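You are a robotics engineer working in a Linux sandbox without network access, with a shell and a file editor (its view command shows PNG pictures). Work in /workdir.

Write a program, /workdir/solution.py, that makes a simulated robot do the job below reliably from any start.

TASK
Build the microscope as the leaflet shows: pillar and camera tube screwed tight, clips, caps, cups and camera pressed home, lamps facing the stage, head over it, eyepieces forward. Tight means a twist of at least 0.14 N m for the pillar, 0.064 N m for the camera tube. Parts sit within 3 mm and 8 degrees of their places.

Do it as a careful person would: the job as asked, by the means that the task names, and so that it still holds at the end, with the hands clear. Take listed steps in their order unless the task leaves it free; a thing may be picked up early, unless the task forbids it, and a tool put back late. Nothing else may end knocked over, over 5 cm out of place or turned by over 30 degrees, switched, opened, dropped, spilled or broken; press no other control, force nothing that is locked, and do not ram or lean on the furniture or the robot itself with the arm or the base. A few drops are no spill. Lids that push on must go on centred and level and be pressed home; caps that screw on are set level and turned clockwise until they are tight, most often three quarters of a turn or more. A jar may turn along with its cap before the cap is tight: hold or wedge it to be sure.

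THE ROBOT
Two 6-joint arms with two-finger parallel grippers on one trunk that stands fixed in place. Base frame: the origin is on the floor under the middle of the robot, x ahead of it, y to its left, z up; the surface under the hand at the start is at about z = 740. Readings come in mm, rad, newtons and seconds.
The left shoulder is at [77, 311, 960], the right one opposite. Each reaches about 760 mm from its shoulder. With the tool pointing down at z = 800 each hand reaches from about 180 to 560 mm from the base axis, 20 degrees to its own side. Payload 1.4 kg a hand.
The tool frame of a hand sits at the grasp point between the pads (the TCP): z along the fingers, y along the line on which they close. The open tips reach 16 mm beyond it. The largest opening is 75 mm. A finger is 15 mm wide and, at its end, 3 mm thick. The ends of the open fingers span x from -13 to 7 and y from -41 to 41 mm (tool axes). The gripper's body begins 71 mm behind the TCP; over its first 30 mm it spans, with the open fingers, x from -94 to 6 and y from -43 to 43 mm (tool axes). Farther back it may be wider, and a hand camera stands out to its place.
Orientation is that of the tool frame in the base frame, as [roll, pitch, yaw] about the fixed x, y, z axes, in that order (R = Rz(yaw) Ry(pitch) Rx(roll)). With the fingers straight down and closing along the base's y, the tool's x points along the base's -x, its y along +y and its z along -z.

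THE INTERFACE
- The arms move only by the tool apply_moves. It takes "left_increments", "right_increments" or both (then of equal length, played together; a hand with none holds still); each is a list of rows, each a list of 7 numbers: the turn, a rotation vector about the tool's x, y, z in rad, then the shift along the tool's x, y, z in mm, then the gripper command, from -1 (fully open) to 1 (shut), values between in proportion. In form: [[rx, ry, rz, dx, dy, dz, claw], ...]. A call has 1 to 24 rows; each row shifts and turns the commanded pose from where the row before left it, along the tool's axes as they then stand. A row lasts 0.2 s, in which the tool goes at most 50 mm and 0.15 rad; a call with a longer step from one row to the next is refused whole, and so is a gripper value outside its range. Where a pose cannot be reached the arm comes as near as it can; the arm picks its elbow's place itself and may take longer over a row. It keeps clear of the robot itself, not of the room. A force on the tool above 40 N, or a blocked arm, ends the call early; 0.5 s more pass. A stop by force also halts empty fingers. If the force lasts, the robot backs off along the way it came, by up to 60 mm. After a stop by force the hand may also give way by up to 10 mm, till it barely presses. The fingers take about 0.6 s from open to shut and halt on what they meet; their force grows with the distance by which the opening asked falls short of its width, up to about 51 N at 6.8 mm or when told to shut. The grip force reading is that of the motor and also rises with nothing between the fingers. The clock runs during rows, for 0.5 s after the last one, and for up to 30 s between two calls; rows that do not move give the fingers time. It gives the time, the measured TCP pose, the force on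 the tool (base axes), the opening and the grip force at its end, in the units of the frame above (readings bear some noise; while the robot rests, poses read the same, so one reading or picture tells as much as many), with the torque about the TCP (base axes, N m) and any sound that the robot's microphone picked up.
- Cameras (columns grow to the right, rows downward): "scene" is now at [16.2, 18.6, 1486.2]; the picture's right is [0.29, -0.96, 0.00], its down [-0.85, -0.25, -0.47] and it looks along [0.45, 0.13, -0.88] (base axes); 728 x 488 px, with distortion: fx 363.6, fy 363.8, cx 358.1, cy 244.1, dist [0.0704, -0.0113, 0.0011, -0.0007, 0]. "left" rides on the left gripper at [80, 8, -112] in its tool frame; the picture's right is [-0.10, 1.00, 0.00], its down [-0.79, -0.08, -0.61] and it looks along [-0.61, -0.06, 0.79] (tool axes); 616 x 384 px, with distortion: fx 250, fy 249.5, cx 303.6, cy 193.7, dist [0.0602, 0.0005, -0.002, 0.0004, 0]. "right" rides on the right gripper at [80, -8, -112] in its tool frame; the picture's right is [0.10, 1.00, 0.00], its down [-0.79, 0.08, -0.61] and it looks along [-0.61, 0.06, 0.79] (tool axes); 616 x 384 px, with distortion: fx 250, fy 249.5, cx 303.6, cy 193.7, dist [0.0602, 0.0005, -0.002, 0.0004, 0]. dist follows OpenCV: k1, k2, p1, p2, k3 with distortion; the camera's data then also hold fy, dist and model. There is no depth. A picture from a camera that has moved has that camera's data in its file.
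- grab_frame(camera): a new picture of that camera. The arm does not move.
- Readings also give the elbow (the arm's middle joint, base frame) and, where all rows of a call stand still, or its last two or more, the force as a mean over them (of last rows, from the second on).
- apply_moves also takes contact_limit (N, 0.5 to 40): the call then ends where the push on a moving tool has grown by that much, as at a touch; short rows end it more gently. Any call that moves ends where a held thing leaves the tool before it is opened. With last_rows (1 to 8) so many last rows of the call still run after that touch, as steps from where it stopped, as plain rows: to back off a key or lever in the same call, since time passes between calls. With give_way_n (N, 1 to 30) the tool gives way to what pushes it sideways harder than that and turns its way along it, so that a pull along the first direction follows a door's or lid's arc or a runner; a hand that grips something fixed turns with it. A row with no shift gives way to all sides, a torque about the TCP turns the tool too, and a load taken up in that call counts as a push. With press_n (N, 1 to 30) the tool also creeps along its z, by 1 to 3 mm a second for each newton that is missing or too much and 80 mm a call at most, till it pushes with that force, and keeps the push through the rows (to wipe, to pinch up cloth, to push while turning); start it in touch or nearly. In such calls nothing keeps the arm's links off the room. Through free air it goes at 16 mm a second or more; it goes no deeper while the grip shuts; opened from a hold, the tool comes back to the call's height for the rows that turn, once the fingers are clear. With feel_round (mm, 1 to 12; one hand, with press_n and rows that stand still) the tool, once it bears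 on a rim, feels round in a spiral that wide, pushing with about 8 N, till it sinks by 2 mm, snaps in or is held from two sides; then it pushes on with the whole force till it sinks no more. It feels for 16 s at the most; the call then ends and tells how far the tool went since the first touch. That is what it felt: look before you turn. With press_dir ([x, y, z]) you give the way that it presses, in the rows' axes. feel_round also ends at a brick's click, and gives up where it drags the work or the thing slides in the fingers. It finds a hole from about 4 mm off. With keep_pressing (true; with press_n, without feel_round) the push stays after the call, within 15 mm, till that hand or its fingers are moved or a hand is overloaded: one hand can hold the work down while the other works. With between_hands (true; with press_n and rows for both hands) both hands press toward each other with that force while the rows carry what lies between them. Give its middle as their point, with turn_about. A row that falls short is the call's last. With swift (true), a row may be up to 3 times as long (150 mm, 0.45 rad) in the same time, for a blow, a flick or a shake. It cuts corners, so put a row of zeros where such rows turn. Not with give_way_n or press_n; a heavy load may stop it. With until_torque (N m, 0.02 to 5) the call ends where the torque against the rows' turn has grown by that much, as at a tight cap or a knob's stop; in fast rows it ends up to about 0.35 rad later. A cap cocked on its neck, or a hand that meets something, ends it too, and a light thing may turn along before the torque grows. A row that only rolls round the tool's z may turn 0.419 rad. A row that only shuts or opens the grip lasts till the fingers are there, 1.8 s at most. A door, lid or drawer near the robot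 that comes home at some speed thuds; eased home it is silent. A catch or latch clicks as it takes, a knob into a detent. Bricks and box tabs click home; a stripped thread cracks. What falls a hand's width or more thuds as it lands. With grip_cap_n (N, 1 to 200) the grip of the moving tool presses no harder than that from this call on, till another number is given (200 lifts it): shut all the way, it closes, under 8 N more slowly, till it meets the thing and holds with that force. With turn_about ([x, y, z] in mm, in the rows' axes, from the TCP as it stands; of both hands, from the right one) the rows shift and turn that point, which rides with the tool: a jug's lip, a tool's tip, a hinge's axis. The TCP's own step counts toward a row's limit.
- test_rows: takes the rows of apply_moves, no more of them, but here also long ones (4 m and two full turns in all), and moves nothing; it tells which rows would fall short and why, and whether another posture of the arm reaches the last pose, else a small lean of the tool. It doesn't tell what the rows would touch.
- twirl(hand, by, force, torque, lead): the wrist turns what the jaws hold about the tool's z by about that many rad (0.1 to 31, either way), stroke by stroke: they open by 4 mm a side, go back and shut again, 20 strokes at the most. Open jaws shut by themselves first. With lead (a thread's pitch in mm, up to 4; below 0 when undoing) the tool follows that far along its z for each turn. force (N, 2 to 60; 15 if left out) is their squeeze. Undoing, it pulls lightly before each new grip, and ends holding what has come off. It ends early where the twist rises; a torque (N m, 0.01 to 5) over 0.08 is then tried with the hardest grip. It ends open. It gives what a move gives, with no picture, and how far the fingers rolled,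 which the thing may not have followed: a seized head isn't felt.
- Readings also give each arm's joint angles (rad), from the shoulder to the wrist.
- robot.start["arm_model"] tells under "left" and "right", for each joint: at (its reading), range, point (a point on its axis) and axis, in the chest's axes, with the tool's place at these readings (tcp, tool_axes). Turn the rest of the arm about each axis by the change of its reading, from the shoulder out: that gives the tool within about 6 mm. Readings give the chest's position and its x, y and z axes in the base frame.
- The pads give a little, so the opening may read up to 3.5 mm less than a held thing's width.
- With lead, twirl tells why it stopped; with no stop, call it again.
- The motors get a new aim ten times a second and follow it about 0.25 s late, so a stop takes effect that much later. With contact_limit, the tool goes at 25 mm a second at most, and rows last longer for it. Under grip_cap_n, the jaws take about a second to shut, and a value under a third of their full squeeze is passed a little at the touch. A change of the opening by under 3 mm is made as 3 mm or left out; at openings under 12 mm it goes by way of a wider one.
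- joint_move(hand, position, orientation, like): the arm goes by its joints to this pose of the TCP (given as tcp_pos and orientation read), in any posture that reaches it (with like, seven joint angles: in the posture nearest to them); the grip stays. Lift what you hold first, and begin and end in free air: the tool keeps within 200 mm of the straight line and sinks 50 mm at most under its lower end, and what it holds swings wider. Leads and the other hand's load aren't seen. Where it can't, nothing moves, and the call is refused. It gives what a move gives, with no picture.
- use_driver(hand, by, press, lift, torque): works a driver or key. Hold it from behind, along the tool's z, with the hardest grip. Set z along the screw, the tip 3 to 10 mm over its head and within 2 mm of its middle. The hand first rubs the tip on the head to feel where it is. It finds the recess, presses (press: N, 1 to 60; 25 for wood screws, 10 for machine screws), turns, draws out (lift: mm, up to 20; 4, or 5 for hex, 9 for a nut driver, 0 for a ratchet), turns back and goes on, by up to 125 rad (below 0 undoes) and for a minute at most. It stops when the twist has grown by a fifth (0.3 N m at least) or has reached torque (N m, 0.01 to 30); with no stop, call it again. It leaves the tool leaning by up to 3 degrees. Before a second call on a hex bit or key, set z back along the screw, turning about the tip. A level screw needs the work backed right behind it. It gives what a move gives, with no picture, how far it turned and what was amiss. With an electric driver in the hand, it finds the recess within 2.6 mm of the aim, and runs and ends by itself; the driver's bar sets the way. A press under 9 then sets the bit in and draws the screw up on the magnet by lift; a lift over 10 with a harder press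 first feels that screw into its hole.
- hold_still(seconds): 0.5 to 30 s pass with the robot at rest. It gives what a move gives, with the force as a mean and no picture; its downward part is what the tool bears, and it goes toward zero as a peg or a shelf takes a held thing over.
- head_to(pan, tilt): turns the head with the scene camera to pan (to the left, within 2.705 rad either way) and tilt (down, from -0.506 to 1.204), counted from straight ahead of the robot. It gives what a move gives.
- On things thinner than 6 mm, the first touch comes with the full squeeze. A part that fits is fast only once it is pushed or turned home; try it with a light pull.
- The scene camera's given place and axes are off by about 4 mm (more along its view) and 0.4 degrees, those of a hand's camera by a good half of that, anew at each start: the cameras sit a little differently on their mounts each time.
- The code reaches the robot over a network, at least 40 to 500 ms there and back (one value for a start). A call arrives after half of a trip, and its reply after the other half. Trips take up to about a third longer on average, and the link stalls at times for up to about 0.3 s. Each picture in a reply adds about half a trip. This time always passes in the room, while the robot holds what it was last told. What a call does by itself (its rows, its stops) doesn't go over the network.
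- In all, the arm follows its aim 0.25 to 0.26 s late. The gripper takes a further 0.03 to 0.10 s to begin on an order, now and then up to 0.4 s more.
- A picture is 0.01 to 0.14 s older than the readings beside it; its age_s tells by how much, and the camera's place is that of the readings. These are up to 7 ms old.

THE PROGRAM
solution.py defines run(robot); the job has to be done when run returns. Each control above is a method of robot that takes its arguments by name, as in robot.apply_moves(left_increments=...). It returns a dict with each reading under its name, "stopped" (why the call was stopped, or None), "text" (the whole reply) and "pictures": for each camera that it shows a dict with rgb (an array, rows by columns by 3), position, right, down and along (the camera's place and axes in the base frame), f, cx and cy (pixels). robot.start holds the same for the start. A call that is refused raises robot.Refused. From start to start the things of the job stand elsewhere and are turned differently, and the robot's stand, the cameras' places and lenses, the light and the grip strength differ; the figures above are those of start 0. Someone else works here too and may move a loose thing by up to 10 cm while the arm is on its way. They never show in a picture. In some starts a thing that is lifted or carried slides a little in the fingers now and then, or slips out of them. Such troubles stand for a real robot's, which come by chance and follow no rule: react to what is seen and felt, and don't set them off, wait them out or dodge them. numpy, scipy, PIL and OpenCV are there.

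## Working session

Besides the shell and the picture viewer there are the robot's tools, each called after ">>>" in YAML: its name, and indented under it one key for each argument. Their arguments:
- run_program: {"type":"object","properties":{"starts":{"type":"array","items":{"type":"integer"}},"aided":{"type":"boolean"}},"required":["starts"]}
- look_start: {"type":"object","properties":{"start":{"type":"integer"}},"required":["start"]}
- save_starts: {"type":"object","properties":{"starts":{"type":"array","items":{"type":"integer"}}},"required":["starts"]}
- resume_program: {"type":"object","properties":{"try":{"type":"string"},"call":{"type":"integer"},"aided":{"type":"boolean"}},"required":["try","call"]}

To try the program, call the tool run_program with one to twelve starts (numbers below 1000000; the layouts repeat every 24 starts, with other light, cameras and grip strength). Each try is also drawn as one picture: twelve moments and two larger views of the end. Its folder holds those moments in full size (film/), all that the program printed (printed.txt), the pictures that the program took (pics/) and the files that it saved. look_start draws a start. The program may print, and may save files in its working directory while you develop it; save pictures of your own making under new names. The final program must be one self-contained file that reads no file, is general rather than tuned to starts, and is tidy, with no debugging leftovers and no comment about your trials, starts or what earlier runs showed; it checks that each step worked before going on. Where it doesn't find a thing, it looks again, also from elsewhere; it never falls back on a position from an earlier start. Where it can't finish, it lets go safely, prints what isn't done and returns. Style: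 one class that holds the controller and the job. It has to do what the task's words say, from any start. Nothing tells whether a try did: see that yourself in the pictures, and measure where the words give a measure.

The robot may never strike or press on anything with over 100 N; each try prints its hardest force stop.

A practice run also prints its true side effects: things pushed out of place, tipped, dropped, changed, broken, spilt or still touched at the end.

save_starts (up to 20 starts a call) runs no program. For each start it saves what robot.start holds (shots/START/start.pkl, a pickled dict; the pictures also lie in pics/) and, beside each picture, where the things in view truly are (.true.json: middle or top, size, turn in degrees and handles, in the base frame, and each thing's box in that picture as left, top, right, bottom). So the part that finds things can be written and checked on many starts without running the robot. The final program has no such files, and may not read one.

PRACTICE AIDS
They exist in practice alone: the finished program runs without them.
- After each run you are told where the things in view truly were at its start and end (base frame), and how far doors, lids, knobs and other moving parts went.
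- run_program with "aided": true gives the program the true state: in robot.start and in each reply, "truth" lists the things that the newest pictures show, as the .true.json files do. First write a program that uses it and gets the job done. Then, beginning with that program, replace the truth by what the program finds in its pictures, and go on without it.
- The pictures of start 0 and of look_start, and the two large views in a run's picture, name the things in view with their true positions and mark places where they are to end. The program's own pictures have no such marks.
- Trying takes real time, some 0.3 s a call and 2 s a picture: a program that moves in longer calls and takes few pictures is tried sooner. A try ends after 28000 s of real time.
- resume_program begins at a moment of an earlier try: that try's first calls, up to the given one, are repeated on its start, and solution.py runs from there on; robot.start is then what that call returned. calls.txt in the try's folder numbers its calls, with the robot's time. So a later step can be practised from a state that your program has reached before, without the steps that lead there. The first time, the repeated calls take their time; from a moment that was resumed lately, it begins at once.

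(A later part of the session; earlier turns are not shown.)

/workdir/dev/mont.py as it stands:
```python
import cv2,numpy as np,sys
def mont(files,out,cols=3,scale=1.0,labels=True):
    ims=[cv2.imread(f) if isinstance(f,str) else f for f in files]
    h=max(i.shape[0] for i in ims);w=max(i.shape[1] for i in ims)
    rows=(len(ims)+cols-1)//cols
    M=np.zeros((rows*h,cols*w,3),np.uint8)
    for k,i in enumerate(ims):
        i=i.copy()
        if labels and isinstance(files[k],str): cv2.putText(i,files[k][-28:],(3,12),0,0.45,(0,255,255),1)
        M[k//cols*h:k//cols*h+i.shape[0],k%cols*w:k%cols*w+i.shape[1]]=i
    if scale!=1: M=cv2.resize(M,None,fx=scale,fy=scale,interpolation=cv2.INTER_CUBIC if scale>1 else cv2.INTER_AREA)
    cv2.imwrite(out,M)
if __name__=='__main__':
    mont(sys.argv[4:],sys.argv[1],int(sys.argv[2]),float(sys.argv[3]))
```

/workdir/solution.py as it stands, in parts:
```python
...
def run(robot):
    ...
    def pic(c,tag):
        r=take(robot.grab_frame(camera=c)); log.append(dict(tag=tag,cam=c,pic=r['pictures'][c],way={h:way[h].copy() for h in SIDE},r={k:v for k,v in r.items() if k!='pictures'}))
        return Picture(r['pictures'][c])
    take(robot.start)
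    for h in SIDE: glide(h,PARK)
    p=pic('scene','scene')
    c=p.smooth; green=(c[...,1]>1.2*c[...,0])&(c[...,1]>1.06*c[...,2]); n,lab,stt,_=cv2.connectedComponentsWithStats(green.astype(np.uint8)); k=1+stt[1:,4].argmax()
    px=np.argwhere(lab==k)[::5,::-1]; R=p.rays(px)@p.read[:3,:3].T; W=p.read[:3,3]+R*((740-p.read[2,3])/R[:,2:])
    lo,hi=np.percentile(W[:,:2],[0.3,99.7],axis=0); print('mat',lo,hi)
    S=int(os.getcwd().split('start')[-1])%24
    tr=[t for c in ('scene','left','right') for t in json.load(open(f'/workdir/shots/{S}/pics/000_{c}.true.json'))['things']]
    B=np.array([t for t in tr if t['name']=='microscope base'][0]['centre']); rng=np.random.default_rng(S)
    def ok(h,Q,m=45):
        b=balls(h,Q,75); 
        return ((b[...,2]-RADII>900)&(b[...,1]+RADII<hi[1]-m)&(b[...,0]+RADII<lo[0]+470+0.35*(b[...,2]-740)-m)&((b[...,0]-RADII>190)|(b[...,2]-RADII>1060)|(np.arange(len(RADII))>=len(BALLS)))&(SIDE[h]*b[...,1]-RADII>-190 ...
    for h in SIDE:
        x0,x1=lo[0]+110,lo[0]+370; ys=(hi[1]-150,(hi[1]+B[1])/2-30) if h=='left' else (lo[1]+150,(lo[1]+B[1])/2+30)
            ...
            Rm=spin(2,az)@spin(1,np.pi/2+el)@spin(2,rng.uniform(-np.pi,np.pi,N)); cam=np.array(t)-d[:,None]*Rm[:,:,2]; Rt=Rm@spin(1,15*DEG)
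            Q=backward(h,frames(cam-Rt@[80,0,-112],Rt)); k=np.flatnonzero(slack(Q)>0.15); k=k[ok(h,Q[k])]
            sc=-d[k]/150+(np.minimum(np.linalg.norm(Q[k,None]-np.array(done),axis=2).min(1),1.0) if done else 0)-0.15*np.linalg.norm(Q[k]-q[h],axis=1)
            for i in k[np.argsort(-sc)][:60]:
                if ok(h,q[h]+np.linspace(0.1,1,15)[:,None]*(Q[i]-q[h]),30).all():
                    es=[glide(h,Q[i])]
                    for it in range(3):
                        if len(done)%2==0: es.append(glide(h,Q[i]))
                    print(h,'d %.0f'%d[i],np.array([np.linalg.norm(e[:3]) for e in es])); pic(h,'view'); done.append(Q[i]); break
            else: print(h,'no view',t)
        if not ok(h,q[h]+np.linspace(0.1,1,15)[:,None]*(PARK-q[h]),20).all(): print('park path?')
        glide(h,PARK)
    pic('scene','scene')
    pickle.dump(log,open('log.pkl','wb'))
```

>>> run_program:
  starts: [0,1,2,3,4,5,6,7,8,9,10,11]

```text
start 0: the program crashed; ended at 13 s after 5 calls; force stops 0; side effects: none; picture: runs/009_start0/film.png
truly, at the start (base frame, mm): microscope base middle [455.0, 130.0, 760.0], turned -91.0 degrees; blue filter middle [314.0, 537.0, 755.0], turned -90.0 degrees; stage plate middle [314.0, 457.0, 756.0], turned -90.0 degrees; spot lamp middle [461.0, 598.0, 748.0], turned 132.0 degrees; spot lamp middle [235.0, 143.0, 748.0], turned -15.0 degrees; spacer sleeve middle [605.0, 297.0, 775.0], turned -25.0 degrees; focus arm middle [490.0, 438.0, 763.0], turned -2.0 degrees; microscope head middle [485.0, -49.0, 809.0], turned 69.0 degrees; eyepiece middle [302.0, 34.0, 763.0], turned 71.0 degrees; eyepiece middle [384.0, -10.0, 763.0], turned -113.0 degrees; stage clip middle [406.0, 409.0, 745.0], turned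 124.0 degrees; stage clip middle [226.0, 595.0, 745.0], turned 94.0 degrees; pillar middle [528.0, -152.0, 824.0], turned -92.0 degrees; pillar cap middle [332.0, -241.0, 748.0], turned 20.0 degrees; camera tube middle [488.0, -306.0, 755.0], turned -148.0 degrees; microscope camera middle [364.0, -180.0, 758.0], turned 8.0 degrees
truly, at the end (base frame, mm): microscope base middle [455.0, 130.0, 760.0], turned -91.0 degrees; blue filter middle [314.0, 537.0, 755.0], turned -90.0 degrees; stage plate middle [314.0, 457.0, 756.0], turned -90.0 degrees; spot lamp middle [461.0, 598.0, 748.0], turned 132.0 degrees; spot lamp middle [235.0, 143.0, 748.0], turned -15.0 degrees; spacer sleeve middle [605.0, 297.0, 775.0], turned -25.0 degrees; focus arm middle [490.0, 438.0, 763.0], turned -2.0 degrees; microscope head middle [485.0, -49.0, 809.0], turned 69.0 degrees; eyepiece middle [302.0, 34.0, 763.0], turned 71.0 degrees; eyepiece middle [384.0, -10.0, 763.0], turned -113.0 degrees; stage clip middle [406.0, 409.0, 745.0], turned 124.0 degrees; stage clip middle [226.0, 595.0, 745.0], turned 94.0 degrees; pillar middle [528.0, -152.0, 824.0], turned -92.0 degrees; pillar cap middle [332.0, -241.0, 748.0], turned 20.0 degrees; camera tube middle [488.0, -306.0, 755.0], turned -148.0 degrees; microscope camera middle [364.0, -180.0, 758.0], turned 8.0 degrees
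Traceback (most recent call last):
  File "solution.py", line 36, in run
    p=pic('scene','scene')
  File "solution.py", line 32, in pic
    r=take(robot.grab_frame(camera=c)); log.append(dict(tag=tag,cam=c,pic=r['pictures'][c],way={h:way[h].copy() for h in SIDE},r={k:v for k,v in r.items() if k!='pictures'}))
  File "solution.py", line 11, in take
    for h in SIDE: q[h]=backward(h,tool_pose(r,h))
                                   ~~~~~~~~~^^^^^
  File "<string>", line 596, in tool_pose
KeyError: 'left_tcp_pos'

start 1: the program crashed; ended at 11 s after 3 calls; force stops 0; side effects: none; picture: runs/009_start1/film.png
truly, at the start (base frame, mm): microscope base middle [477.0, 32.0, 760.0], turned -85.0 degrees; blue filter middle [314.0, 437.0, 755.0], turned -90.0 degrees; stage plate middle [314.0, 357.0, 756.0], turned -90.0 degrees; spot lamp middle [406.0, 304.0, 749.0], turned -136.0 degrees; spot lamp middle [217.0, 173.0, 748.0], turned -2.0 degrees; spacer sleeve middle [581.0, 160.0, 775.0], turned 168.0 degrees; focus arm middle [528.0, 301.0, 763.0], turned -126.0 degrees; microscope head middle [501.0, -168.0, 811.0], turned -90.0 degrees; eyepiece middle [292.0, -184.0, 763.0], turned 124.0 degrees; eyepiece middle [290.0, 53.0, 763.0], turned -174.0 degrees; stage clip middle [501.0, 416.0, 745.0], turned -33.0 degrees; stage clip middle [365.0, 263.0, 750.0], turned -153.0 degrees; pillar middle [519.0, -268.0, 824.0], turned -90.0 degrees; pillar cap middle [379.0, -164.0, 748.0], turned -174.0 degrees; camera tube middle [307.0, -98.0, 755.0], turned 133.0 degrees; microscope camera middle [370.0, -222.0, 758.0], turned 128.0 degrees
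truly, at the end (base frame, mm): microscope base middle [477.0, 32.0, 760.0], turned -85.0 degrees; blue filter middle [314.0, 437.0, 755.0], turned -90.0 degrees; stage plate middle [314.0, 357.0, 756.0], turned -90.0 degrees; spot lamp middle [406.0, 304.0, 749.0], turned -136.0 degrees; spot lamp middle [217.0, 173.0, 748.0], turned -2.0 degrees; spacer sleeve middle [581.0, 160.0, 775.0], turned 168.0 degrees; focus arm middle [528.0, 301.0, 763.0], turned -126.0 degrees; microscope head middle [501.0, -168.0, 811.0], turned -90.0 degrees; eyepiece middle [292.0, -184.0, 763.0], turned 124.0 degrees; eyepiece middle [290.0, 53.0, 763.0], turned -174.0 degrees; stage clip middle [501.0, 416.0, 745.0], turned -33.0 degrees; stage clip middle [365.0, 263.0, 750.0], turned -153.0 degrees; pillar middle [519.0, -268.0, 824.0], turned -90.0 degrees; pillar cap middle [379.0, -164.0, 748.0], turned -174.0 degrees; camera tube middle [307.0, -98.0, 755.0], turned 133.0 degrees; microscope camera middle [370.0, -222.0, 758.0], turned 128.0 degrees
Traceback (most recent call last):
  File "solution.py", line 36, in run
    p=pic('scene','scene')
  File "solution.py", line 32, in pic
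    r=take(robot.grab_frame(camera=c)); log.append(dict(tag=tag,cam=c,pic=r['pictures'][c],way={h:way[h].copy() for h in SIDE},r={k:v for k,v in r.items() if k!='pictures'}))
  File "solution.py", line 11, in take
    for h in SIDE: q[h]=backward(h,tool_pose(r,h))
                                   ~~~~~~~~~^^^^^
  File "<string>", line 596, in tool_pose
KeyError: 'left_tcp_pos'

start 2: the program crashed; ended at 11 s after 3 calls; force stops 0; side effects: none; picture: runs/009_start2/film.png
truly, at the start (base frame, mm): microscope base middle [466.0, -17.0, 760.0], turned -88.0 degrees; blue filter middle [320.0, 414.0, 755.0], turned -90.0 degrees; stage plate middle [321.0, 334.0, 756.0], turned -90.0 degrees; spot lamp middle [223.0, -128.0, 748.0], turned -19.0 degrees; spot lamp middle [309.0, -157.0, 748.0], turned 99.0 degrees; spacer sleeve middle [517.0, 431.0, 775.0], turned 87.0 degrees; focus arm middle [532.0, 207.0, 763.0], turned -79.0 degrees; microscope head middle [490.0, -205.0, 811.0], turned -90.0 degrees; eyepiece middle [604.0, -189.0, 763.0], turned -4.0 degrees; eyepiece middle [293.0, -393.0, 763.0], turned 63.0 degrees; stage clip middle [456.0, 127.0, 745.0], turned 54.0 degrees; stage clip middle [301.0, -40.0, 745.0], turned 16.0 degrees; pillar middle [509.0, -305.0, 824.0], turned -90.0 degrees; pillar cap middle [404.0, -330.0, 748.0], turned -79.0 degrees; camera tube middle [295.0, 98.0, 755.0], turned -19.0 degrees; microscope camera middle [483.0, -410.0, 758.0], turned 177.0 degrees
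truly, at the end (base frame, mm): microscope base middle [466.0, -17.0, 760.0], turned -88.0 degrees; blue filter middle [320.0, 414.0, 755.0], turned -90.0 degrees; stage plate middle [321.0, 334.0, 756.0], turned -90.0 degrees; spot lamp middle [223.0, -128.0, 748.0], turned -19.0 degrees; spot lamp middle [309.0, -157.0, 748.0], turned 99.0 degrees; spacer sleeve middle [517.0, 431.0, 775.0], turned 87.0 degrees; focus arm middle [532.0, 207.0, 763.0], turned -79.0 degrees; microscope head middle [490.0, -205.0, 811.0], turned -90.0 degrees; eyepiece middle [604.0, -189.0, 763.0], turned -4.0 degrees; eyepiece middle [293.0, -393.0, 763.0], turned 63.0 degrees; stage clip middle [456.0, 127.0, 745.0], turned 54.0 degrees; stage clip middle [301.0, -40.0, 745.0], turned 16.0 degrees; pillar middle [509.0, -305.0, 824.0], turned -90.0 degrees; pillar cap middle [404.0, -330.0, 748.0], turned -79.0 degrees; camera tube middle [295.0, 98.0, 755.0], turned -19.0 degrees; microscope camera middle [483.0, -410.0, 758.0], turned 177.0 degrees
Traceback (most recent call last):
  File "solution.py", line 36, in run
    p=pic('scene','scene')
  File "solution.py", line 32, in pic
    r=take(robot.grab_frame(camera=c)); log.append(dict(tag=tag,cam=c,pic=r['pictures'][c],way={h:way[h].copy() for h in SIDE},r={k:v for k,v in r.items() if k!='pictures'}))
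  File "solution.py", line 11, in take
    for h in SIDE: q[h]=backward(h,tool_pose(r,h))
                                   ~~~~~~~~~^^^^^
  File "<string>", line 596, in tool_pose
KeyError: 'left_tcp_pos'

start 3: the program crashed; ended at 12 s after 4 calls; force stops 0; side effects: none; picture: runs/009_start3/film.png
truly, at the start (base frame, mm): microscope base middle [447.0, 43.0, 760.0], turned -95.0 degrees; blue filter middle [244.0, 420.0, 755.0], turned -90.0 degrees; stage plate middle [244.0, 340.0, 756.0], turned -90.0 degrees; spot lamp middle [389.0, 436.0, 748.0], turned -122.0 degrees; spot lamp middle [359.0, 533.0, 748.0], turned 126.0 degrees; spacer sleeve middle [400.0, 189.0, 775.0], turned -53.0 degrees; focus arm middle [563.0, 384.0, 763.0], turned 86.0 degrees; microscope head middle [496.0, -118.0, 807.0], turned -93.0 degrees; eyepiece middle [286.0, 103.0, 763.0], turned 55.0 degrees; eyepiece middle [338.0, -98.0, 763.0], turned -156.0 degrees; stage clip middle [301.0, 441.0, 750.0], turned 96.0 degrees; stage clip middle [209.0, 43.0, 745.0], turned 143.0 degrees; pillar middle [459.0, -255.0, 824.0], turned -90.0 degrees; pillar cap middle [334.0, -265.0, 748.0], turned 80.0 degrees; camera tube middle [268.0, -235.0, 755.0], turned -104.0 degrees; microscope camera middle [293.0, -328.0, 758.0], turned 115.0 degrees
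truly, at the end (base frame, mm): microscope base middle [447.0, 43.0, 760.0], turned -95.0 degrees; blue filter middle [244.0, 420.0, 755.0], turned -90.0 degrees; stage plate middle [244.0, 340.0, 756.0], turned -90.0 degrees; spot lamp middle [389.0, 436.0, 748.0], turned -122.0 degrees; spot lamp middle [359.0, 533.0, 748.0], turned 126.0 degrees; spacer sleeve middle [400.0, 189.0, 775.0], turned -53.0 degrees; focus arm middle [563.0, 384.0, 763.0], turned 86.0 degrees; microscope head middle [496.0, -118.0, 807.0], turned -93.0 degrees; eyepiece middle [286.0, 103.0, 763.0], turned 55.0 degrees; eyepiece middle [338.0, -98.0, 763.0], turned -156.0 degrees; stage clip middle [301.0, 441.0, 750.0], turned 96.0 degrees; stage clip middle [209.0, 43.0, 745.0], turned 143.0 degrees; pillar middle [459.0, -255.0, 824.0], turned -90.0 degrees; pillar cap middle [334.0, -265.0, 748.0], turned 80.0 degrees; camera tube middle [268.0, -235.0, 755.0], turned -104.0 degrees; microscope camera middle [293.0, -328.0, 758.0], turned 115.0 degrees
Traceback (most recent call last):
  File "solution.py", line 36, in run
    p=pic('scene','scene')
  File "solution.py", line 32, in pic
    r=take(robot.grab_frame(camera=c)); log.append(dict(tag=tag,cam=c,pic=r['pictures'][c],way={h:way[h].copy() for h in SIDE},r={k:v for k,v in r.items() if k!='pictures'}))
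  File "solution.py", line 11, in take
    for h in SIDE: q[h]=backward(h,tool_pose(r,h))
                                   ~~~~~~~~~^^^^^
  File "<string>", line 596, in tool_pose
KeyError: 'left_tcp_pos'

start 4: the program crashed; ended at 13 s after 5 calls; force stops 0; side effects: none; picture: runs/009_start4/film.png
truly, at the start (base frame, mm): microscope base middle [657.0, 16.0, 760.0], turned -176.0 degrees; blue filter middle [398.0, 396.0, 755.0], turned -84.0 degrees; stage plate middle [407.0, 317.0, 756.0], turned -84.0 degrees; spot lamp middle [500.0, 449.0, 749.0], turned -65.0 degrees; spot lamp middle [512.0, 384.0, 748.0], turned 21.0 degrees; spacer sleeve middle [571.0, 209.0, 775.0], turned 117.0 degrees; focus arm middle [593.0, 331.0, 763.0], turned -87.0 degrees; microscope head middle [450.0, -294.0, 802.0], turned -122.0 degrees; eyepiece middle [336.0, 31.0, 763.0], turned -178.0 degrees; eyepiece middle [529.0, -53.0, 763.0], turned 104.0 degrees; stage clip middle [347.0, 263.0, 749.0], turned -129.0 degrees; stage clip middle [459.0, 225.0, 750.0], turned 74.0 degrees; pillar middle [643.0, -321.0, 824.0], turned -90.0 degrees; pillar cap middle [457.0, -400.0, 748.0], turned 24.0 degrees; camera tube middle [404.0, 30.0, 755.0], turned 106.0 degrees; microscope camera middle [504.0, 8.0, 758.0], turned -5.0 degrees
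truly, at the end (base frame, mm): microscope base middle [657.0, 16.0, 760.0], turned -176.0 degrees; blue filter middle [398.0, 396.0, 755.0], turned -84.0 degrees; stage plate middle [407.0, 317.0, 756.0], turned -84.0 degrees; spot lamp middle [500.0, 449.0, 749.0], turned -65.0 degrees; spot lamp middle [512.0, 384.0, 748.0], turned 21.0 degrees; spacer sleeve middle [571.0, 209.0, 775.0], turned 117.0 degrees; focus arm middle [593.0, 331.0, 763.0], turned -87.0 degrees; microscope head middle [450.0, -294.0, 802.0], turned -122.0 degrees; eyepiece middle [336.0, 31.0, 763.0], turned -178.0 degrees; eyepiece middle [529.0, -53.0, 763.0], turned 104.0 degrees; stage clip middle [347.0, 263.0, 749.0], turned -129.0 degrees; stage clip middle [459.0, 225.0, 750.0], turned 74.0 degrees; pillar middle [643.0, -321.0, 824.0], turned -90.0 degrees; pillar cap middle [457.0, -400.0, 748.0], turned 24.0 degrees; camera tube middle [404.0, 30.0, 755.0], turned 106.0 degrees; microscope camera middle [504.0, 8.0, 758.0], turned -5.0 degrees
Traceback (most recent call last):
  File "solution.py", line 36, in run
    p=pic('scene','scene')
  File "solution.py", line 32, in pic
    r=take(robot.grab_frame(camera=c)); log.append(dict(tag=tag,cam=c,pic=r['pictures'][c],way={h:way[h].copy() for h in SIDE},r={k:v for k,v in r.items() if k!='pictures'}))
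  File "solution.py", line 11, in take
    for h in SIDE: q[h]=backward(h,tool_pose(r,h))
                                   ~~~~~~~~~^^^^^
  File "<string>", line 596, in tool_pose
KeyError: 'left_tcp_pos'

start 5: the program crashed; ended at 13 s after 5 calls; force stops 0; side effects: none; picture: runs/009_start5/film.png
truly, at the start (base frame, mm): microscope base middle [593.0, 158.0, 760.0], turned -98.0 degrees; blue filter middle [415.0, 572.0, 755.0], turned -89.0 degrees; stage plate middle [416.0, 492.0, 756.0], turned -89.0 degrees; spot lamp middle [314.0, 307.0, 748.0], turned -37.0 degrees; spot lamp middle [331.0, 559.0, 752.0], turned -109.0 degrees; spacer sleeve middle [529.0, 535.0, 775.0], turned -31.0 degrees; focus arm middle [632.0, 386.0, 763.0], turned -157.0 degrees; microscope head middle [776.0, -157.0, 802.0], turned -112.0 degrees; eyepiece middle [455.0, -35.0, 763.0], turned 68.0 degrees; eyepiece middle [371.0, 213.0, 763.0], turned -146.0 degrees; stage clip middle [323.0, 425.0, 745.0], turned 118.0 degrees; stage clip middle [598.0, 529.0, 745.0], turned 52.0 degrees; pillar middle [639.0, -173.0, 824.0], turned -78.0 degrees; pillar cap middle [386.0, -204.0, 748.0], turned -63.0 degrees; camera tube middle [369.0, -142.0, 755.0], turned 7.0 degrees; microscope camera middle [544.0, -303.0, 758.0], turned 98.0 degrees
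truly, at the end (base frame, mm): microscope base middle [593.0, 158.0, 760.0], turned -98.0 degrees; blue filter middle [415.0, 572.0, 755.0], turned -89.0 degrees; stage plate middle [416.0, 492.0, 756.0], turned -89.0 degrees; spot lamp middle [314.0, 307.0, 748.0], turned -37.0 degrees; spot lamp middle [331.0, 559.0, 752.0], turned -109.0 degrees; spacer sleeve middle [529.0, 535.0, 775.0], turned -31.0 degrees; focus arm middle [632.0, 386.0, 763.0], turned -157.0 degrees; microscope head middle [776.0, -157.0, 802.0], turned -112.0 degrees; eyepiece middle [455.0, -35.0, 763.0], turned 68.0 degrees; eyepiece middle [371.0, 213.0, 763.0], turned -146.0 degrees; stage clip middle [323.0, 425.0, 745.0], turned 118.0 degrees; stage clip middle [598.0, 529.0, 745.0], turned 52.0 degrees; pillar middle [639.0, -173.0, 824.0], turned -78.0 degrees; pillar cap middle [386.0, -204.0, 748.0], turned -63.0 degrees; camera tube middle [369.0, -142.0, 755.0], turned 7.0 degrees; microscope camera middle [544.0, -303.0, 758.0], turned 98.0 degrees
Traceback (most recent call last):
  File "solution.py", line 36, in run
    p=pic('scene','scene')
  File "solution.py", line 32, in pic
    r=take(robot.grab_frame(camera=c)); log.append(dict(tag=tag,cam=c,pic=r['pictures'][c],way={h:way[h].copy() for h in SIDE},r={k:v for k,v in r.items() if k!='pictures'}))
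  File "solution.py", line 11, in take
    for h in SIDE: q[h]=backward(h,tool_pose(r,h))
                                   ~~~~~~~~~^^^^^
  File "<string>", line 596, in tool_pose
KeyError: 'left_tcp_pos'

start 6: the program crashed; ended at 12 s after 4 calls; force stops 0; side effects: none; picture: runs/009_start6/film.png
truly, at the start (base frame, mm): microscope base middle [530.0, 34.0, 760.0], turned -87.0 degrees; blue filter middle [351.0, 464.0, 755.0], turned -89.0 degrees; stage plate middle [352.0, 384.0, 756.0], turned -89.0 degrees; spot lamp middle [293.0, 359.0, 753.0], turned -35.0 degrees; spot lamp middle [391.0, 325.0, 753.0], turned 31.0 degrees; spacer sleeve middle [491.0, 430.0, 775.0], turned -63.0 degrees; focus arm middle [595.0, 259.0, 763.0], turned -19.0 degrees; microscope head middle [738.0, -299.0, 772.0], turned 82.0 degrees; eyepiece middle [298.0, 131.0, 763.0], turned 10.0 degrees; eyepiece middle [375.0, 106.0, 763.0], turned 137.0 degrees; stage clip middle [314.0, 21.0, 745.0], turned 131.0 degrees; stage clip middle [394.0, 471.0, 750.0], turned 9.0 degrees; pillar middle [566.0, -295.0, 824.0], turned -99.0 degrees; pillar cap middle [454.0, -111.0, 748.0], turned 34.0 degrees; camera tube middle [374.0, -318.0, 755.0], turned 108.0 degrees; microscope camera middle [351.0, -110.0, 758.0], turned 165.0 degrees
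truly, at the end (base frame, mm): microscope base middle [530.0, 34.0, 760.0], turned -87.0 degrees; blue filter middle [351.0, 464.0, 755.0], turned -89.0 degrees; stage plate middle [352.0, 384.0, 756.0], turned -89.0 degrees; spot lamp middle [293.0, 359.0, 753.0], turned -35.0 degrees; spot lamp middle [391.0, 325.0, 753.0], turned 31.0 degrees; spacer sleeve middle [491.0, 430.0, 775.0], turned -63.0 degrees; focus arm middle [595.0, 259.0, 763.0], turned -19.0 degrees; microscope head middle [738.0, -299.0, 772.0], turned 82.0 degrees; eyepiece middle [298.0, 131.0, 763.0], turned 10.0 degrees; eyepiece middle [375.0, 106.0, 763.0], turned 137.0 degrees; stage clip middle [314.0, 21.0, 745.0], turned 131.0 degrees; stage clip middle [394.0, 471.0, 750.0], turned 9.0 degrees; pillar middle [566.0, -295.0, 824.0], turned -99.0 degrees; pillar cap middle [454.0, -111.0, 748.0], turned 34.0 degrees; camera tube middle [374.0, -318.0, 755.0], turned 108.0 degrees; microscope camera middle [351.0, -110.0, 758.0], turned 165.0 degrees
Traceback (most recent call last):
  File "solution.py", line 36, in run
    p=pic('scene','scene')
  File "solution.py", line 32, in pic
    r=take(robot.grab_frame(camera=c)); log.append(dict(tag=tag,cam=c,pic=r['pictures'][c],way={h:way[h].copy() for h in SIDE},r={k:v for k,v in r.items() if k!='pictures'}))
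  File "solution.py", line 11, in take
    for h in SIDE: q[h]=backward(h,tool_pose(r,h))
                                   ~~~~~~~~~^^^^^
  File "<string>", line 596, in tool_pose
KeyError: 'left_tcp_pos'

start 7: the program crashed; ended at 12 s after 4 calls; force stops 0; side effects: none; picture: runs/009_start7/film.png
truly, at the start (base frame, mm): microscope base middle [488.0, -11.0, 760.0], turned -92.0 degrees; blue filter middle [364.0, 387.0, 755.0], turned -90.0 degrees; stage plate middle [364.0, 307.0, 756.0], turned -90.0 degrees; spot lamp middle [287.0, 174.0, 751.0], turned 68.0 degrees; spot lamp middle [318.0, 113.0, 748.0], turned 97.0 degrees; spacer sleeve middle [312.0, 472.0, 775.0], turned 138.0 degrees; focus arm middle [605.0, 235.0, 763.0], turned 44.0 degrees; microscope head middle [637.0, -248.0, 772.0], turned 27.0 degrees; eyepiece middle [534.0, 118.0, 763.0], turned 149.0 degrees; eyepiece middle [336.0, -474.0, 763.0], turned -11.0 degrees; stage clip middle [338.0, 236.0, 750.0], turned 33.0 degrees; stage clip middle [270.0, 289.0, 745.0], turned 92.0 degrees; pillar middle [547.0, -322.0, 824.0], turned -91.0 degrees; pillar cap middle [301.0, -248.0, 748.0], turned -12.0 degrees; camera tube middle [400.0, -183.0, 755.0], turned -161.0 degrees; microscope camera middle [348.0, -384.0, 758.0], turned -133.0 degrees
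truly, at the end (base frame, mm): microscope base middle [488.0, -11.0, 760.0], turned -92.0 degrees; blue filter middle [364.0, 387.0, 755.0], turned -90.0 degrees; stage plate middle [364.0, 307.0, 756.0], turned -90.0 degrees; spot lamp middle [287.0, 174.0, 751.0], turned 68.0 degrees; spot lamp middle [318.0, 113.0, 748.0], turned 97.0 degrees; spacer sleeve middle [312.0, 472.0, 775.0], turned 138.0 degrees; focus arm middle [605.0, 235.0, 763.0], turned 44.0 degrees; microscope head middle [637.0, -248.0, 772.0], turned 27.0 degrees; eyepiece middle [534.0, 118.0, 763.0], turned 149.0 degrees; eyepiece middle [336.0, -474.0, 763.0], turned -11.0 degrees; stage clip middle [338.0, 236.0, 750.0], turned 33.0 degrees; stage clip middle [270.0, 289.0, 745.0], turned 92.0 degrees; pillar middle [547.0, -322.0, 824.0], turned -91.0 degrees; pillar cap middle [301.0, -248.0, 748.0], turned -12.0 degrees; camera tube middle [400.0, -183.0, 755.0], turned -161.0 degrees; microscope camera middle [348.0, -384.0, 758.0], turned -133.0 degrees
Traceback (most recent call last):
  File "solution.py", line 36, in run
    p=pic('scene','scene')
  File "solution.py", line 32, in pic
    r=take(robot.grab_frame(camera=c)); log.append(dict(tag=tag,cam=c,pic=r['pictures'][c],way={h:way[h].copy() for h in SIDE},r={k:v for k,v in r.items() if k!='pictures'}))
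  File "solution.py", line 11, in take
    for h in SIDE: q[h]=backward(h,tool_pose(r,h))
                                   ~~~~~~~~~^^^^^
  File "<string>", line 596, in tool_pose
KeyError: 'left_tcp_pos'

start 8: the program crashed; ended at 12 s after 4 calls; force stops 0; side effects: none; picture: runs/009_start8/film.png
truly, at the start (base frame, mm): microscope base middle [531.0, 135.0, 760.0], turned -88.0 degrees; blue filter middle [397.0, 552.0, 755.0], turned -89.0 degrees; stage plate middle [399.0, 472.0, 756.0], turned -89.0 degrees; spot lamp middle [321.0, 405.0, 751.0], turned 40.0 degrees; spot lamp middle [571.0, 284.0, 748.0], turned -81.0 degrees; spacer sleeve middle [521.0, 570.0, 775.0], turned 151.0 degrees; focus arm middle [711.0, 498.0, 763.0], turned 107.0 degrees; microscope head middle [812.0, -232.0, 802.0], turned 95.0 degrees; eyepiece middle [367.0, -182.0, 763.0], turned 166.0 degrees; eyepiece middle [455.0, -252.0, 763.0], turned -47.0 degrees; stage clip middle [488.0, 498.0, 745.0], turned 38.0 degrees; stage clip middle [322.0, 518.0, 748.0], turned -165.0 degrees; pillar middle [572.0, -189.0, 824.0], turned -95.0 degrees; pillar cap middle [718.0, -132.0, 748.0], turned 89.0 degrees; camera tube middle [352.0, 103.0, 755.0], turned 127.0 degrees; microscope camera middle [435.0, -61.0, 758.0], turned -89.0 degrees
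truly, at the end (base frame, mm): microscope base middle [531.0, 135.0, 760.0], turned -88.0 degrees; blue filter middle [397.0, 552.0, 755.0], turned -89.0 degrees; stage plate middle [399.0, 472.0, 756.0], turned -89.0 degrees; spot lamp middle [321.0, 405.0, 751.0], turned 40.0 degrees; spot lamp middle [571.0, 284.0, 748.0], turned -81.0 degrees; spacer sleeve middle [521.0, 570.0, 775.0], turned 151.0 degrees; focus arm middle [711.0, 498.0, 763.0], turned 107.0 degrees; microscope head middle [812.0, -232.0, 802.0], turned 95.0 degrees; eyepiece middle [367.0, -182.0, 763.0], turned 166.0 degrees; eyepiece middle [455.0, -252.0, 763.0], turned -47.0 degrees; stage clip middle [488.0, 498.0, 745.0], turned 38.0 degrees; stage clip middle [322.0, 518.0, 748.0], turned -165.0 degrees; pillar middle [572.0, -189.0, 824.0], turned -95.0 degrees; pillar cap middle [718.0, -132.0, 748.0], turned 89.0 degrees; camera tube middle [352.0, 103.0, 755.0], turned 127.0 degrees; microscope camera middle [435.0, -61.0, 758.0], turned -89.0 degrees
Traceback (most recent call last):
  File "solution.py", line 36, in run
    p=pic('scene','scene')
  File "solution.py", line 32, in pic
    r=take(robot.grab_frame(camera=c)); log.append(dict(tag=tag,cam=c,pic=r['pictures'][c],way={h:way[h].copy() for h in SIDE},r={k:v for k,v in r.items() if k!='pictures'}))
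  File "solution.py", line 11, in take
    for h in SIDE: q[h]=backward(h,tool_pose(r,h))
                                   ~~~~~~~~~^^^^^
  File "<string>", line 596, in tool_pose
KeyError: 'left_tcp_pos'

start 9: the program crashed; ended at 12 s after 5 calls; force stops 0; side effects: none; picture: runs/009_start9/film.png
truly, at the start (base frame, mm): microscope base middle [464.0, 89.0, 760.0], turned -86.0 degrees; blue filter middle [319.0, 490.0, 755.0], turned -92.0 degrees; stage plate middle [317.0, 410.0, 756.0], turned -92.0 degrees; spot lamp middle [586.0, 228.0, 748.0], turned -65.0 degrees; spot lamp middle [258.0, 173.0, 748.0], turned 60.0 degrees; spacer sleeve middle [459.0, 458.0, 775.0], turned 15.0 degrees; focus arm middle [554.0, 368.0, 763.0], turned 0.0 degrees; microscope head middle [261.0, 17.0, 802.0], turned -108.0 degrees; eyepiece middle [219.0, 115.0, 763.0], turned 124.0 degrees; eyepiece middle [295.0, -83.0, 763.0], turned -111.0 degrees; stage clip middle [383.0, 403.0, 749.0], turned 9.0 degrees; stage clip middle [660.0, 492.0, 745.0], turned 62.0 degrees; pillar middle [515.0, -207.0, 824.0], turned -95.0 degrees; pillar cap middle [373.0, -359.0, 748.0], turned -22.0 degrees; camera tube middle [357.0, -204.0, 755.0], turned 55.0 degrees; microscope camera middle [372.0, -143.0, 758.0], turned 86.0 degrees
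truly, at the end (base frame, mm): microscope base middle [464.0, 89.0, 760.0], turned -86.0 degrees; blue filter middle [319.0, 490.0, 755.0], turned -92.0 degrees; stage plate middle [317.0, 410.0, 756.0], turned -92.0 degrees; spot lamp middle [586.0, 228.0, 748.0], turned -65.0 degrees; spot lamp middle [258.0, 173.0, 748.0], turned 60.0 degrees; spacer sleeve middle [459.0, 458.0, 775.0], turned 15.0 degrees; focus arm middle [554.0, 368.0, 763.0], turned 0.0 degrees; microscope head middle [261.0, 17.0, 802.0], turned -108.0 degrees; eyepiece middle [219.0, 115.0, 763.0], turned 124.0 degrees; eyepiece middle [295.0, -83.0, 763.0], turned -111.0 degrees; stage clip middle [383.0, 403.0, 749.0], turned 9.0 degrees; stage clip middle [660.0, 492.0, 745.0], turned 62.0 degrees; pillar middle [515.0, -207.0, 824.0], turned -95.0 degrees; pillar cap middle [373.0, -359.0, 748.0], turned -22.0 degrees; camera tube middle [357.0, -204.0, 755.0], turned 55.0 degrees; microscope camera middle [372.0, -143.0, 758.0], turned 86.0 degrees
Traceback (most recent call last):
  File "solution.py", line 36, in run
    p=pic('scene','scene')
  File "solution.py", line 32, in pic
    r=take(robot.grab_frame(camera=c)); log.append(dict(tag=tag,cam=c,pic=r['pictures'][c],way={h:way[h].copy() for h in SIDE},r={k:v for k,v in r.items() if k!='pictures'}))
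  File "solution.py", line 11, in take
    for h in SIDE: q[h]=backward(h,tool_pose(r,h))
                                   ~~~~~~~~~^^^^^
  File "<string>", line 596, in tool_pose
KeyError: 'left_tcp_pos'

start 10: the program crashed; ended at 11 s after 3 calls; force stops 0; side effects: none; picture: runs/009_start10/film.png
truly, at the start (base frame, mm): microscope base middle [514.0, 13.0, 760.0], turned -91.0 degrees; blue filter middle [388.0, 403.0, 755.0], turned -91.0 degrees; stage plate middle [386.0, 323.0, 756.0], turned -91.0 degrees; spot lamp middle [477.0, 143.0, 748.0], turned -143.0 degrees; spot lamp middle [334.0, -23.0, 748.0], turned 112.0 degrees; spacer sleeve middle [701.0, 295.0, 775.0], turned -109.0 degrees; focus arm middle [560.0, 253.0, 763.0], turned -1.0 degrees; microscope head middle [648.0, -169.0, 802.0], turned 21.0 degrees; eyepiece middle [275.0, 20.0, 763.0], turned 145.0 degrees; eyepiece middle [367.0, -416.0, 763.0], turned 151.0 degrees; stage clip middle [637.0, 404.0, 745.0], turned 99.0 degrees; stage clip middle [488.0, 244.0, 745.0], turned -113.0 degrees; pillar middle [508.0, -352.0, 824.0], turned -93.0 degrees; pillar cap middle [479.0, -136.0, 748.0], turned -22.0 degrees; camera tube middle [633.0, -438.0, 755.0], turned 7.0 degrees; microscope camera middle [324.0, -120.0, 758.0], turned -11.0 degrees
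truly, at the end (base frame, mm): microscope base middle [514.0, 13.0, 760.0], turned -91.0 degrees; blue filter middle [388.0, 403.0, 755.0], turned -91.0 degrees; stage plate middle [386.0, 323.0, 756.0], turned -91.0 degrees; spot lamp middle [477.0, 143.0, 748.0], turned -143.0 degrees; spot lamp middle [334.0, -23.0, 748.0], turned 112.0 degrees; spacer sleeve middle [701.0, 295.0, 775.0], turned -109.0 degrees; focus arm middle [560.0, 253.0, 763.0], turned -1.0 degrees; microscope head middle [648.0, -169.0, 802.0], turned 21.0 degrees; eyepiece middle [275.0, 20.0, 763.0], turned 145.0 degrees; eyepiece middle [367.0, -416.0, 763.0], turned 151.0 degrees; stage clip middle [637.0, 404.0, 745.0], turned 99.0 degrees; stage clip middle [488.0, 244.0, 745.0], turned -113.0 degrees; pillar middle [508.0, -352.0, 824.0], turned -93.0 degrees; pillar cap middle [479.0, -136.0, 748.0], turned -22.0 degrees; camera tube middle [633.0, -438.0, 755.0], turned 7.0 degrees; microscope camera middle [324.0, -120.0, 758.0], turned -11.0 degrees
Traceback (most recent call last):
  File "solution.py", line 36, in run
    p=pic('scene','scene')
  File "solution.py", line 32, in pic
    r=take(robot.grab_frame(camera=c)); log.append(dict(tag=tag,cam=c,pic=r['pictures'][c],way={h:way[h].copy() for h in SIDE},r={k:v for k,v in r.items() if k!='pictures'}))
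  File "solution.py", line 11, in take
    for h in SIDE: q[h]=backward(h,tool_pose(r,h))
                                   ~~~~~~~~~^^^^^
  File "<string>", line 596, in tool_pose
KeyError: 'left_tcp_pos'

start 11: the program crashed; ended at 11 s after 3 calls; force stops 0; side effects: none; picture: runs/009_start11/film.png
truly, at the start (base frame, mm): microscope base middle [532.0, 56.0, 760.0], turned -83.0 degrees; blue filter middle [366.0, 447.0, 755.0], turned -82.0 degrees; stage plate middle [378.0, 368.0, 756.0], turned -82.0 degrees; spot lamp middle [312.0, -99.0, 748.0], turned -113.0 degrees; spot lamp middle [573.0, 178.0, 748.0], turned -20.0 degrees; spacer sleeve middle [596.0, 399.0, 775.0], turned 106.0 degrees; focus arm middle [584.0, 282.0, 763.0], turned -105.0 degrees; microscope head middle [680.0, -107.0, 772.0], turned 150.0 degrees; eyepiece middle [291.0, -169.0, 763.0], turned 151.0 degrees; eyepiece middle [363.0, -313.0, 763.0], turned 102.0 degrees; stage clip middle [332.0, 273.0, 749.0], turned -175.0 degrees; stage clip middle [337.0, 182.0, 750.0], turned 151.0 degrees; pillar middle [582.0, -262.0, 824.0], turned -84.0 degrees; pillar cap middle [426.0, -89.0, 748.0], turned 49.0 degrees; camera tube middle [364.0, 58.0, 755.0], turned 2.0 degrees; microscope camera middle [330.0, -42.0, 758.0], turned -56.0 degrees
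truly, at the end (base frame, mm): microscope base middle [532.0, 56.0, 760.0], turned -83.0 degrees; blue filter middle [366.0, 447.0, 755.0], turned -82.0 degrees; stage plate middle [378.0, 368.0, 756.0], turned -82.0 degrees; spot lamp middle [312.0, -99.0, 748.0], turned -113.0 degrees; spot lamp middle [573.0, 178.0, 748.0], turned -20.0 degrees; spacer sleeve middle [596.0, 399.0, 775.0], turned 106.0 degrees; focus arm middle [584.0, 282.0, 763.0], turned -105.0 degrees; microscope head middle [680.0, -107.0, 772.0], turned 150.0 degrees; eyepiece middle [291.0, -169.0, 763.0], turned 151.0 degrees; eyepiece middle [363.0, -313.0, 763.0], turned 102.0 degrees; stage clip middle [332.0, 273.0, 749.0], turned -175.0 degrees; stage clip middle [337.0, 182.0, 750.0], turned 151.0 degrees; pillar middle [582.0, -262.0, 824.0], turned -84.0 degrees; pillar cap middle [426.0, -89.0, 748.0], turned 49.0 degrees; camera tube middle [364.0, 58.0, 755.0], turned 2.0 degrees; microscope camera middle [330.0, -42.0, 758.0], turned -56.0 degrees
Traceback (most recent call last):
  File "solution.py", line 36, in run
    p=pic('scene','scene')
  File "solution.py", line 32, in pic
    r=take(robot.grab_frame(camera=c)); log.append(dict(tag=tag,cam=c,pic=r['pictures'][c],way={h:way[h].copy() for h in SIDE},r={k:v for k,v in r.items() if k!='pictures'}))
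  File "solution.py", line 11, in take
    for h in SIDE: q[h]=backward(h,tool_pose(r,h))
                                   ~~~~~~~~~^^^^^
  File "<string>", line 596, in tool_pose
KeyError: 'left_tcp_pos'
```

```bash
cd /workdir && rm -rf runs/009_* && sed -i "s/r=take(robot.grab_frame(camera=c)); log.append(dict(tag=tag,cam=c,pic=r\['pictures'\]\[c\],way={h:way\[h\].copy() for h in SIDE},r={k:v for k,v in r.items() if k!='pictures'}))/r=robot.grab_frame(camera=c); log.append(dict(tag=tag,cam=c,pic=r['pictures'][c],way={h:way[h].copy() for h in SIDE},r={k:v for k,v in st['r'].items() if k!='pictures'}))/" solution.py && sed -i "s/print(h,'d %.0f'%d\[i\],np.array(\[np.linalg.norm(e\[:3\]) for e in es\])); //; s/print('mat',lo,hi)/pass/" solution.py && grep -c "st\['r'\].items" solution.py
```

```text
1
```

>>> run_program:
  starts: [2]

```text
start 2: the program ran to its end; ended at 129 s after 63 calls; force stops 0; side effects: none; picture: runs/010_start2/film.png
truly, at the start (base frame, mm): microscope base middle [466.0, -17.0, 760.0], turned -88.0 degrees; blue filter middle [320.0, 414.0, 755.0], turned -90.0 degrees; stage plate middle [321.0, 334.0, 756.0], turned -90.0 degrees; spot lamp middle [223.0, -128.0, 748.0], turned -19.0 degrees; spot lamp middle [309.0, -157.0, 748.0], turned 99.0 degrees; spacer sleeve middle [517.0, 431.0, 775.0], turned 87.0 degrees; focus arm middle [532.0, 207.0, 763.0], turned -79.0 degrees; microscope head middle [490.0, -205.0, 811.0], turned -90.0 degrees; eyepiece middle [604.0, -189.0, 763.0], turned -4.0 degrees; eyepiece middle [293.0, -393.0, 763.0], turned 63.0 degrees; stage clip middle [456.0, 127.0, 745.0], turned 54.0 degrees; stage clip middle [301.0, -40.0, 745.0], turned 16.0 degrees; pillar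 middle [509.0, -305.0, 824.0], turned -90.0 degrees; pillar cap middle [404.0, -330.0, 748.0], turned -79.0 degrees; camera tube middle [295.0, 98.0, 755.0], turned -19.0 degrees; microscope camera middle [483.0, -410.0, 758.0], turned 177.0 degrees
truly, at the end (base frame, mm): microscope base middle [466.0, -17.0, 760.0], turned -88.0 degrees; blue filter middle [320.0, 414.0, 755.0], turned -90.0 degrees; stage plate middle [321.0, 334.0, 756.0], turned -90.0 degrees; spot lamp middle [223.0, -128.0, 748.0], turned -19.0 degrees; spot lamp middle [309.0, -157.0, 748.0], turned 99.0 degrees; spacer sleeve middle [517.0, 431.0, 775.0], turned 87.0 degrees; focus arm middle [532.0, 207.0, 763.0], turned -79.0 degrees; microscope head middle [490.0, -205.0, 811.0], turned -90.0 degrees; eyepiece middle [604.0, -189.0, 763.0], turned -4.0 degrees; eyepiece middle [293.0, -393.0, 763.0], turned 63.0 degrees; stage clip middle [456.0, 127.0, 745.0], turned 54.0 degrees; stage clip middle [301.0, -40.0, 745.0], turned 16.0 degrees; pillar middle [509.0, -305.0, 824.0], turned -90.0 degrees; pillar cap middle [404.0, -330.0, 748.0], turned -79.0 degrees; camera tube middle [295.0, 98.0, 755.0], turned -19.0 degrees; microscope camera middle [483.0, -410.0, 758.0], turned 177.0 degrees
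```

```bash
cd /workdir && python dev/mont.py tmp/a.png 4 0.62 $(ls runs/010_start2/pics/*.png | tail -n +4) && cat > dev/t15.py <<'E'
from lib import *
for f in sys.argv[1:]:
    L=pickle.load(open(f+'/log.pkl','rb'))
    for e in L:
        if e['tag']=='move': print(e['h'][0],e['n'],np.round((e['goal']-e['q0'])*1e3),np.round((e['q']-e['goal'])*1e3),np.round((e['aim']-e['q'])*1e3),e['e'][:3].round(1))
E
python dev/t15.py runs/010_start2 | head -24
```

```text
l 24 [-280. -818. -165. -961.   13. -271.] [ 11.  -5. -17.  12.  21. -10.] [-16.  -8.   8. -20. -15.   4.] [-6.  -1.3  4.8]
r 23 [  -68.  -660.  -143. -1133.     8.   -67.] [  9. -13.  -2.   2.  18.  -9.] [-14.   0.  -7. -10. -12.   3.] [-6.4 -1.3  3.2]
l 24 [-689. 1375. -439.  750. -154. -870.] [ -9.   7.  -4.   5. -15.   9.] [-3.  9.  5. -4. -4. -9.] [-1.5 -0.6 -2.4]
l 6 [ 9. -7.  4. -5. 15. -9.] [ -3.   2.  12. -10.  -7.   1.] [  6. -16.   9.  -8.   9.  -6.] [-0.6  0.4 -4. ]
l 5 [  3.  -2. -12.  10.   7.  -1.] [-1. -1. 10. -5.  0. -1.] [  6. -15. -14.   9.   6.  -4.] [-1.2  0.3 -2.4]
l 5 [  1.   1. -10.   5.  -0.   1.] [ 1.  1. -1.  2.  1. -1.] [  4. -16.  -9.   5.   6.  -5.] [-0.1  0.4 -0. ]
l 18 [ -73.  -22.   38.   91.  110. 1259.] [-3. -4. 13. -6. -1. -5.] [ -2. -11.  -5.  11.   7.  11.] [-2.2  0.4 -1.8]
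l 13 [ 303.  -69.  105. -133.  327. 1067.] [ 2. -4.  6. -5.  1. -0.] [ 5. -9. -5. -2.  6.  9.] [0.2 0.9 0. ]
l 5 [-2.  4. -6.  5. -1.  0.] [-3.  2. -8.  8.  2.  3.] [ -1.  13. -13.   4.   5.   6.] [-0.6 -1.7  0.9]
l 5 [ 3. -2.  8. -8. -2. -3.] [ 2.  2. -9.  3. -4.  2.] [  6. -14.  10. -11.  -2.  -5.] [2.2 0.7 1.7]
l 5 [-2. -2.  9. -3.  4. -2.] [-2. -1.  1. -3.  1. -3.] [ -1. -12.   6.  -7.   7.  -1.] [-0.2 -1.3  0.3]
l 15 [ 364.  -74.  110. -109.  -95. -691.] [ 4. -7. 15. -9.  3.  9.] [  4.  -5.  -9.   1.  -8. -12.] [-1.   1.6 -0.8]
l 17 [  226.   245.  -455.   327.  -146. -1043.] [  1.   6. -13.   9.   1.  -2.] [ 5. 12. -8.  4. -8. -6.] [0.5 0.1 0.5]
l 5 [-1. -6. 13. -9. -1.  2.] [ 2.  2. -4.  2. -3.  2.] [  4. -13.   9. -10.  -3.   3.] [0.3 1.6 0.3]
l 5 [-2. -2.  4. -2.  3. -2.] [-3. -3. 11. -5.  0. -2.] [ -2. -10.  -3.  -4.   4.  -6.] [-0.8 -1.4 -1.6]
l 5 [  3.   3. -11.   5.  -0.   2.] [ 2. -2.  9. -3.  2. -1.] [  4.  17. -26.  13.   3.   6.] [-1.4  0.6 -1.3]
l 12 [ -75. -607.  932.  -94. -163.  -24.] [-3. -3. -8.  0.  4. -8.] [ -2.  -7.   4.  -5. -11.   2.] [ 2.6 -1.6  2.2]
l 13 [ -339.  -334.   334.  -149.    37. -1081.] [ 2. -2. -7.  3. -0. 10.] [ -5.  -6.   7.  -8.   3. -12.] [1.1 0.4 2. ]
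l 5 [ -2.   2.   7.  -3.   0. -10.] [-2. 13. -4.  1. -1. -1.] [-2.  6.  8. -8.  4. -7.] [ 0.3 -0.2 -1.9]
l 5 [  2. -13.   4.  -1.   1.   1.] [ 5. -9.  1. -2. -0. -1.] [ 2. -6.  6. -4.  3. -6.] [1.1 0.9 1.8]
l 5 [-5.  9. -1.  2.  0.  1.] [-0. 14.  1.  7.  1. -2.] [-5.  2.  6.  2.  2. -5.] [-2.3  0.5 -3.5]
l 11 [-234.  687. -725.  102.  299. -372.] [  1.  -3.  -9.  10. -10.   6.] [ -7.  11.  -3.  -5.  13. -13.] [1.1 1.7 2.4]
l 31 [  504. -1188.    95.  -796.  -241.  1769.] [ 2. -9. 15. -4.  1. -7.] [  1.  -8.  -3. -13.  -4.   8.] [-0.5  0.1 -2.9]
r 24 [ 637. 1408. -492.  809.  105.  515.] [-0.  6. -1. -0. -8.  5.] [-0. 15. -7.  7.  3.  6.] [-0.8  1.3 -2.3]
```

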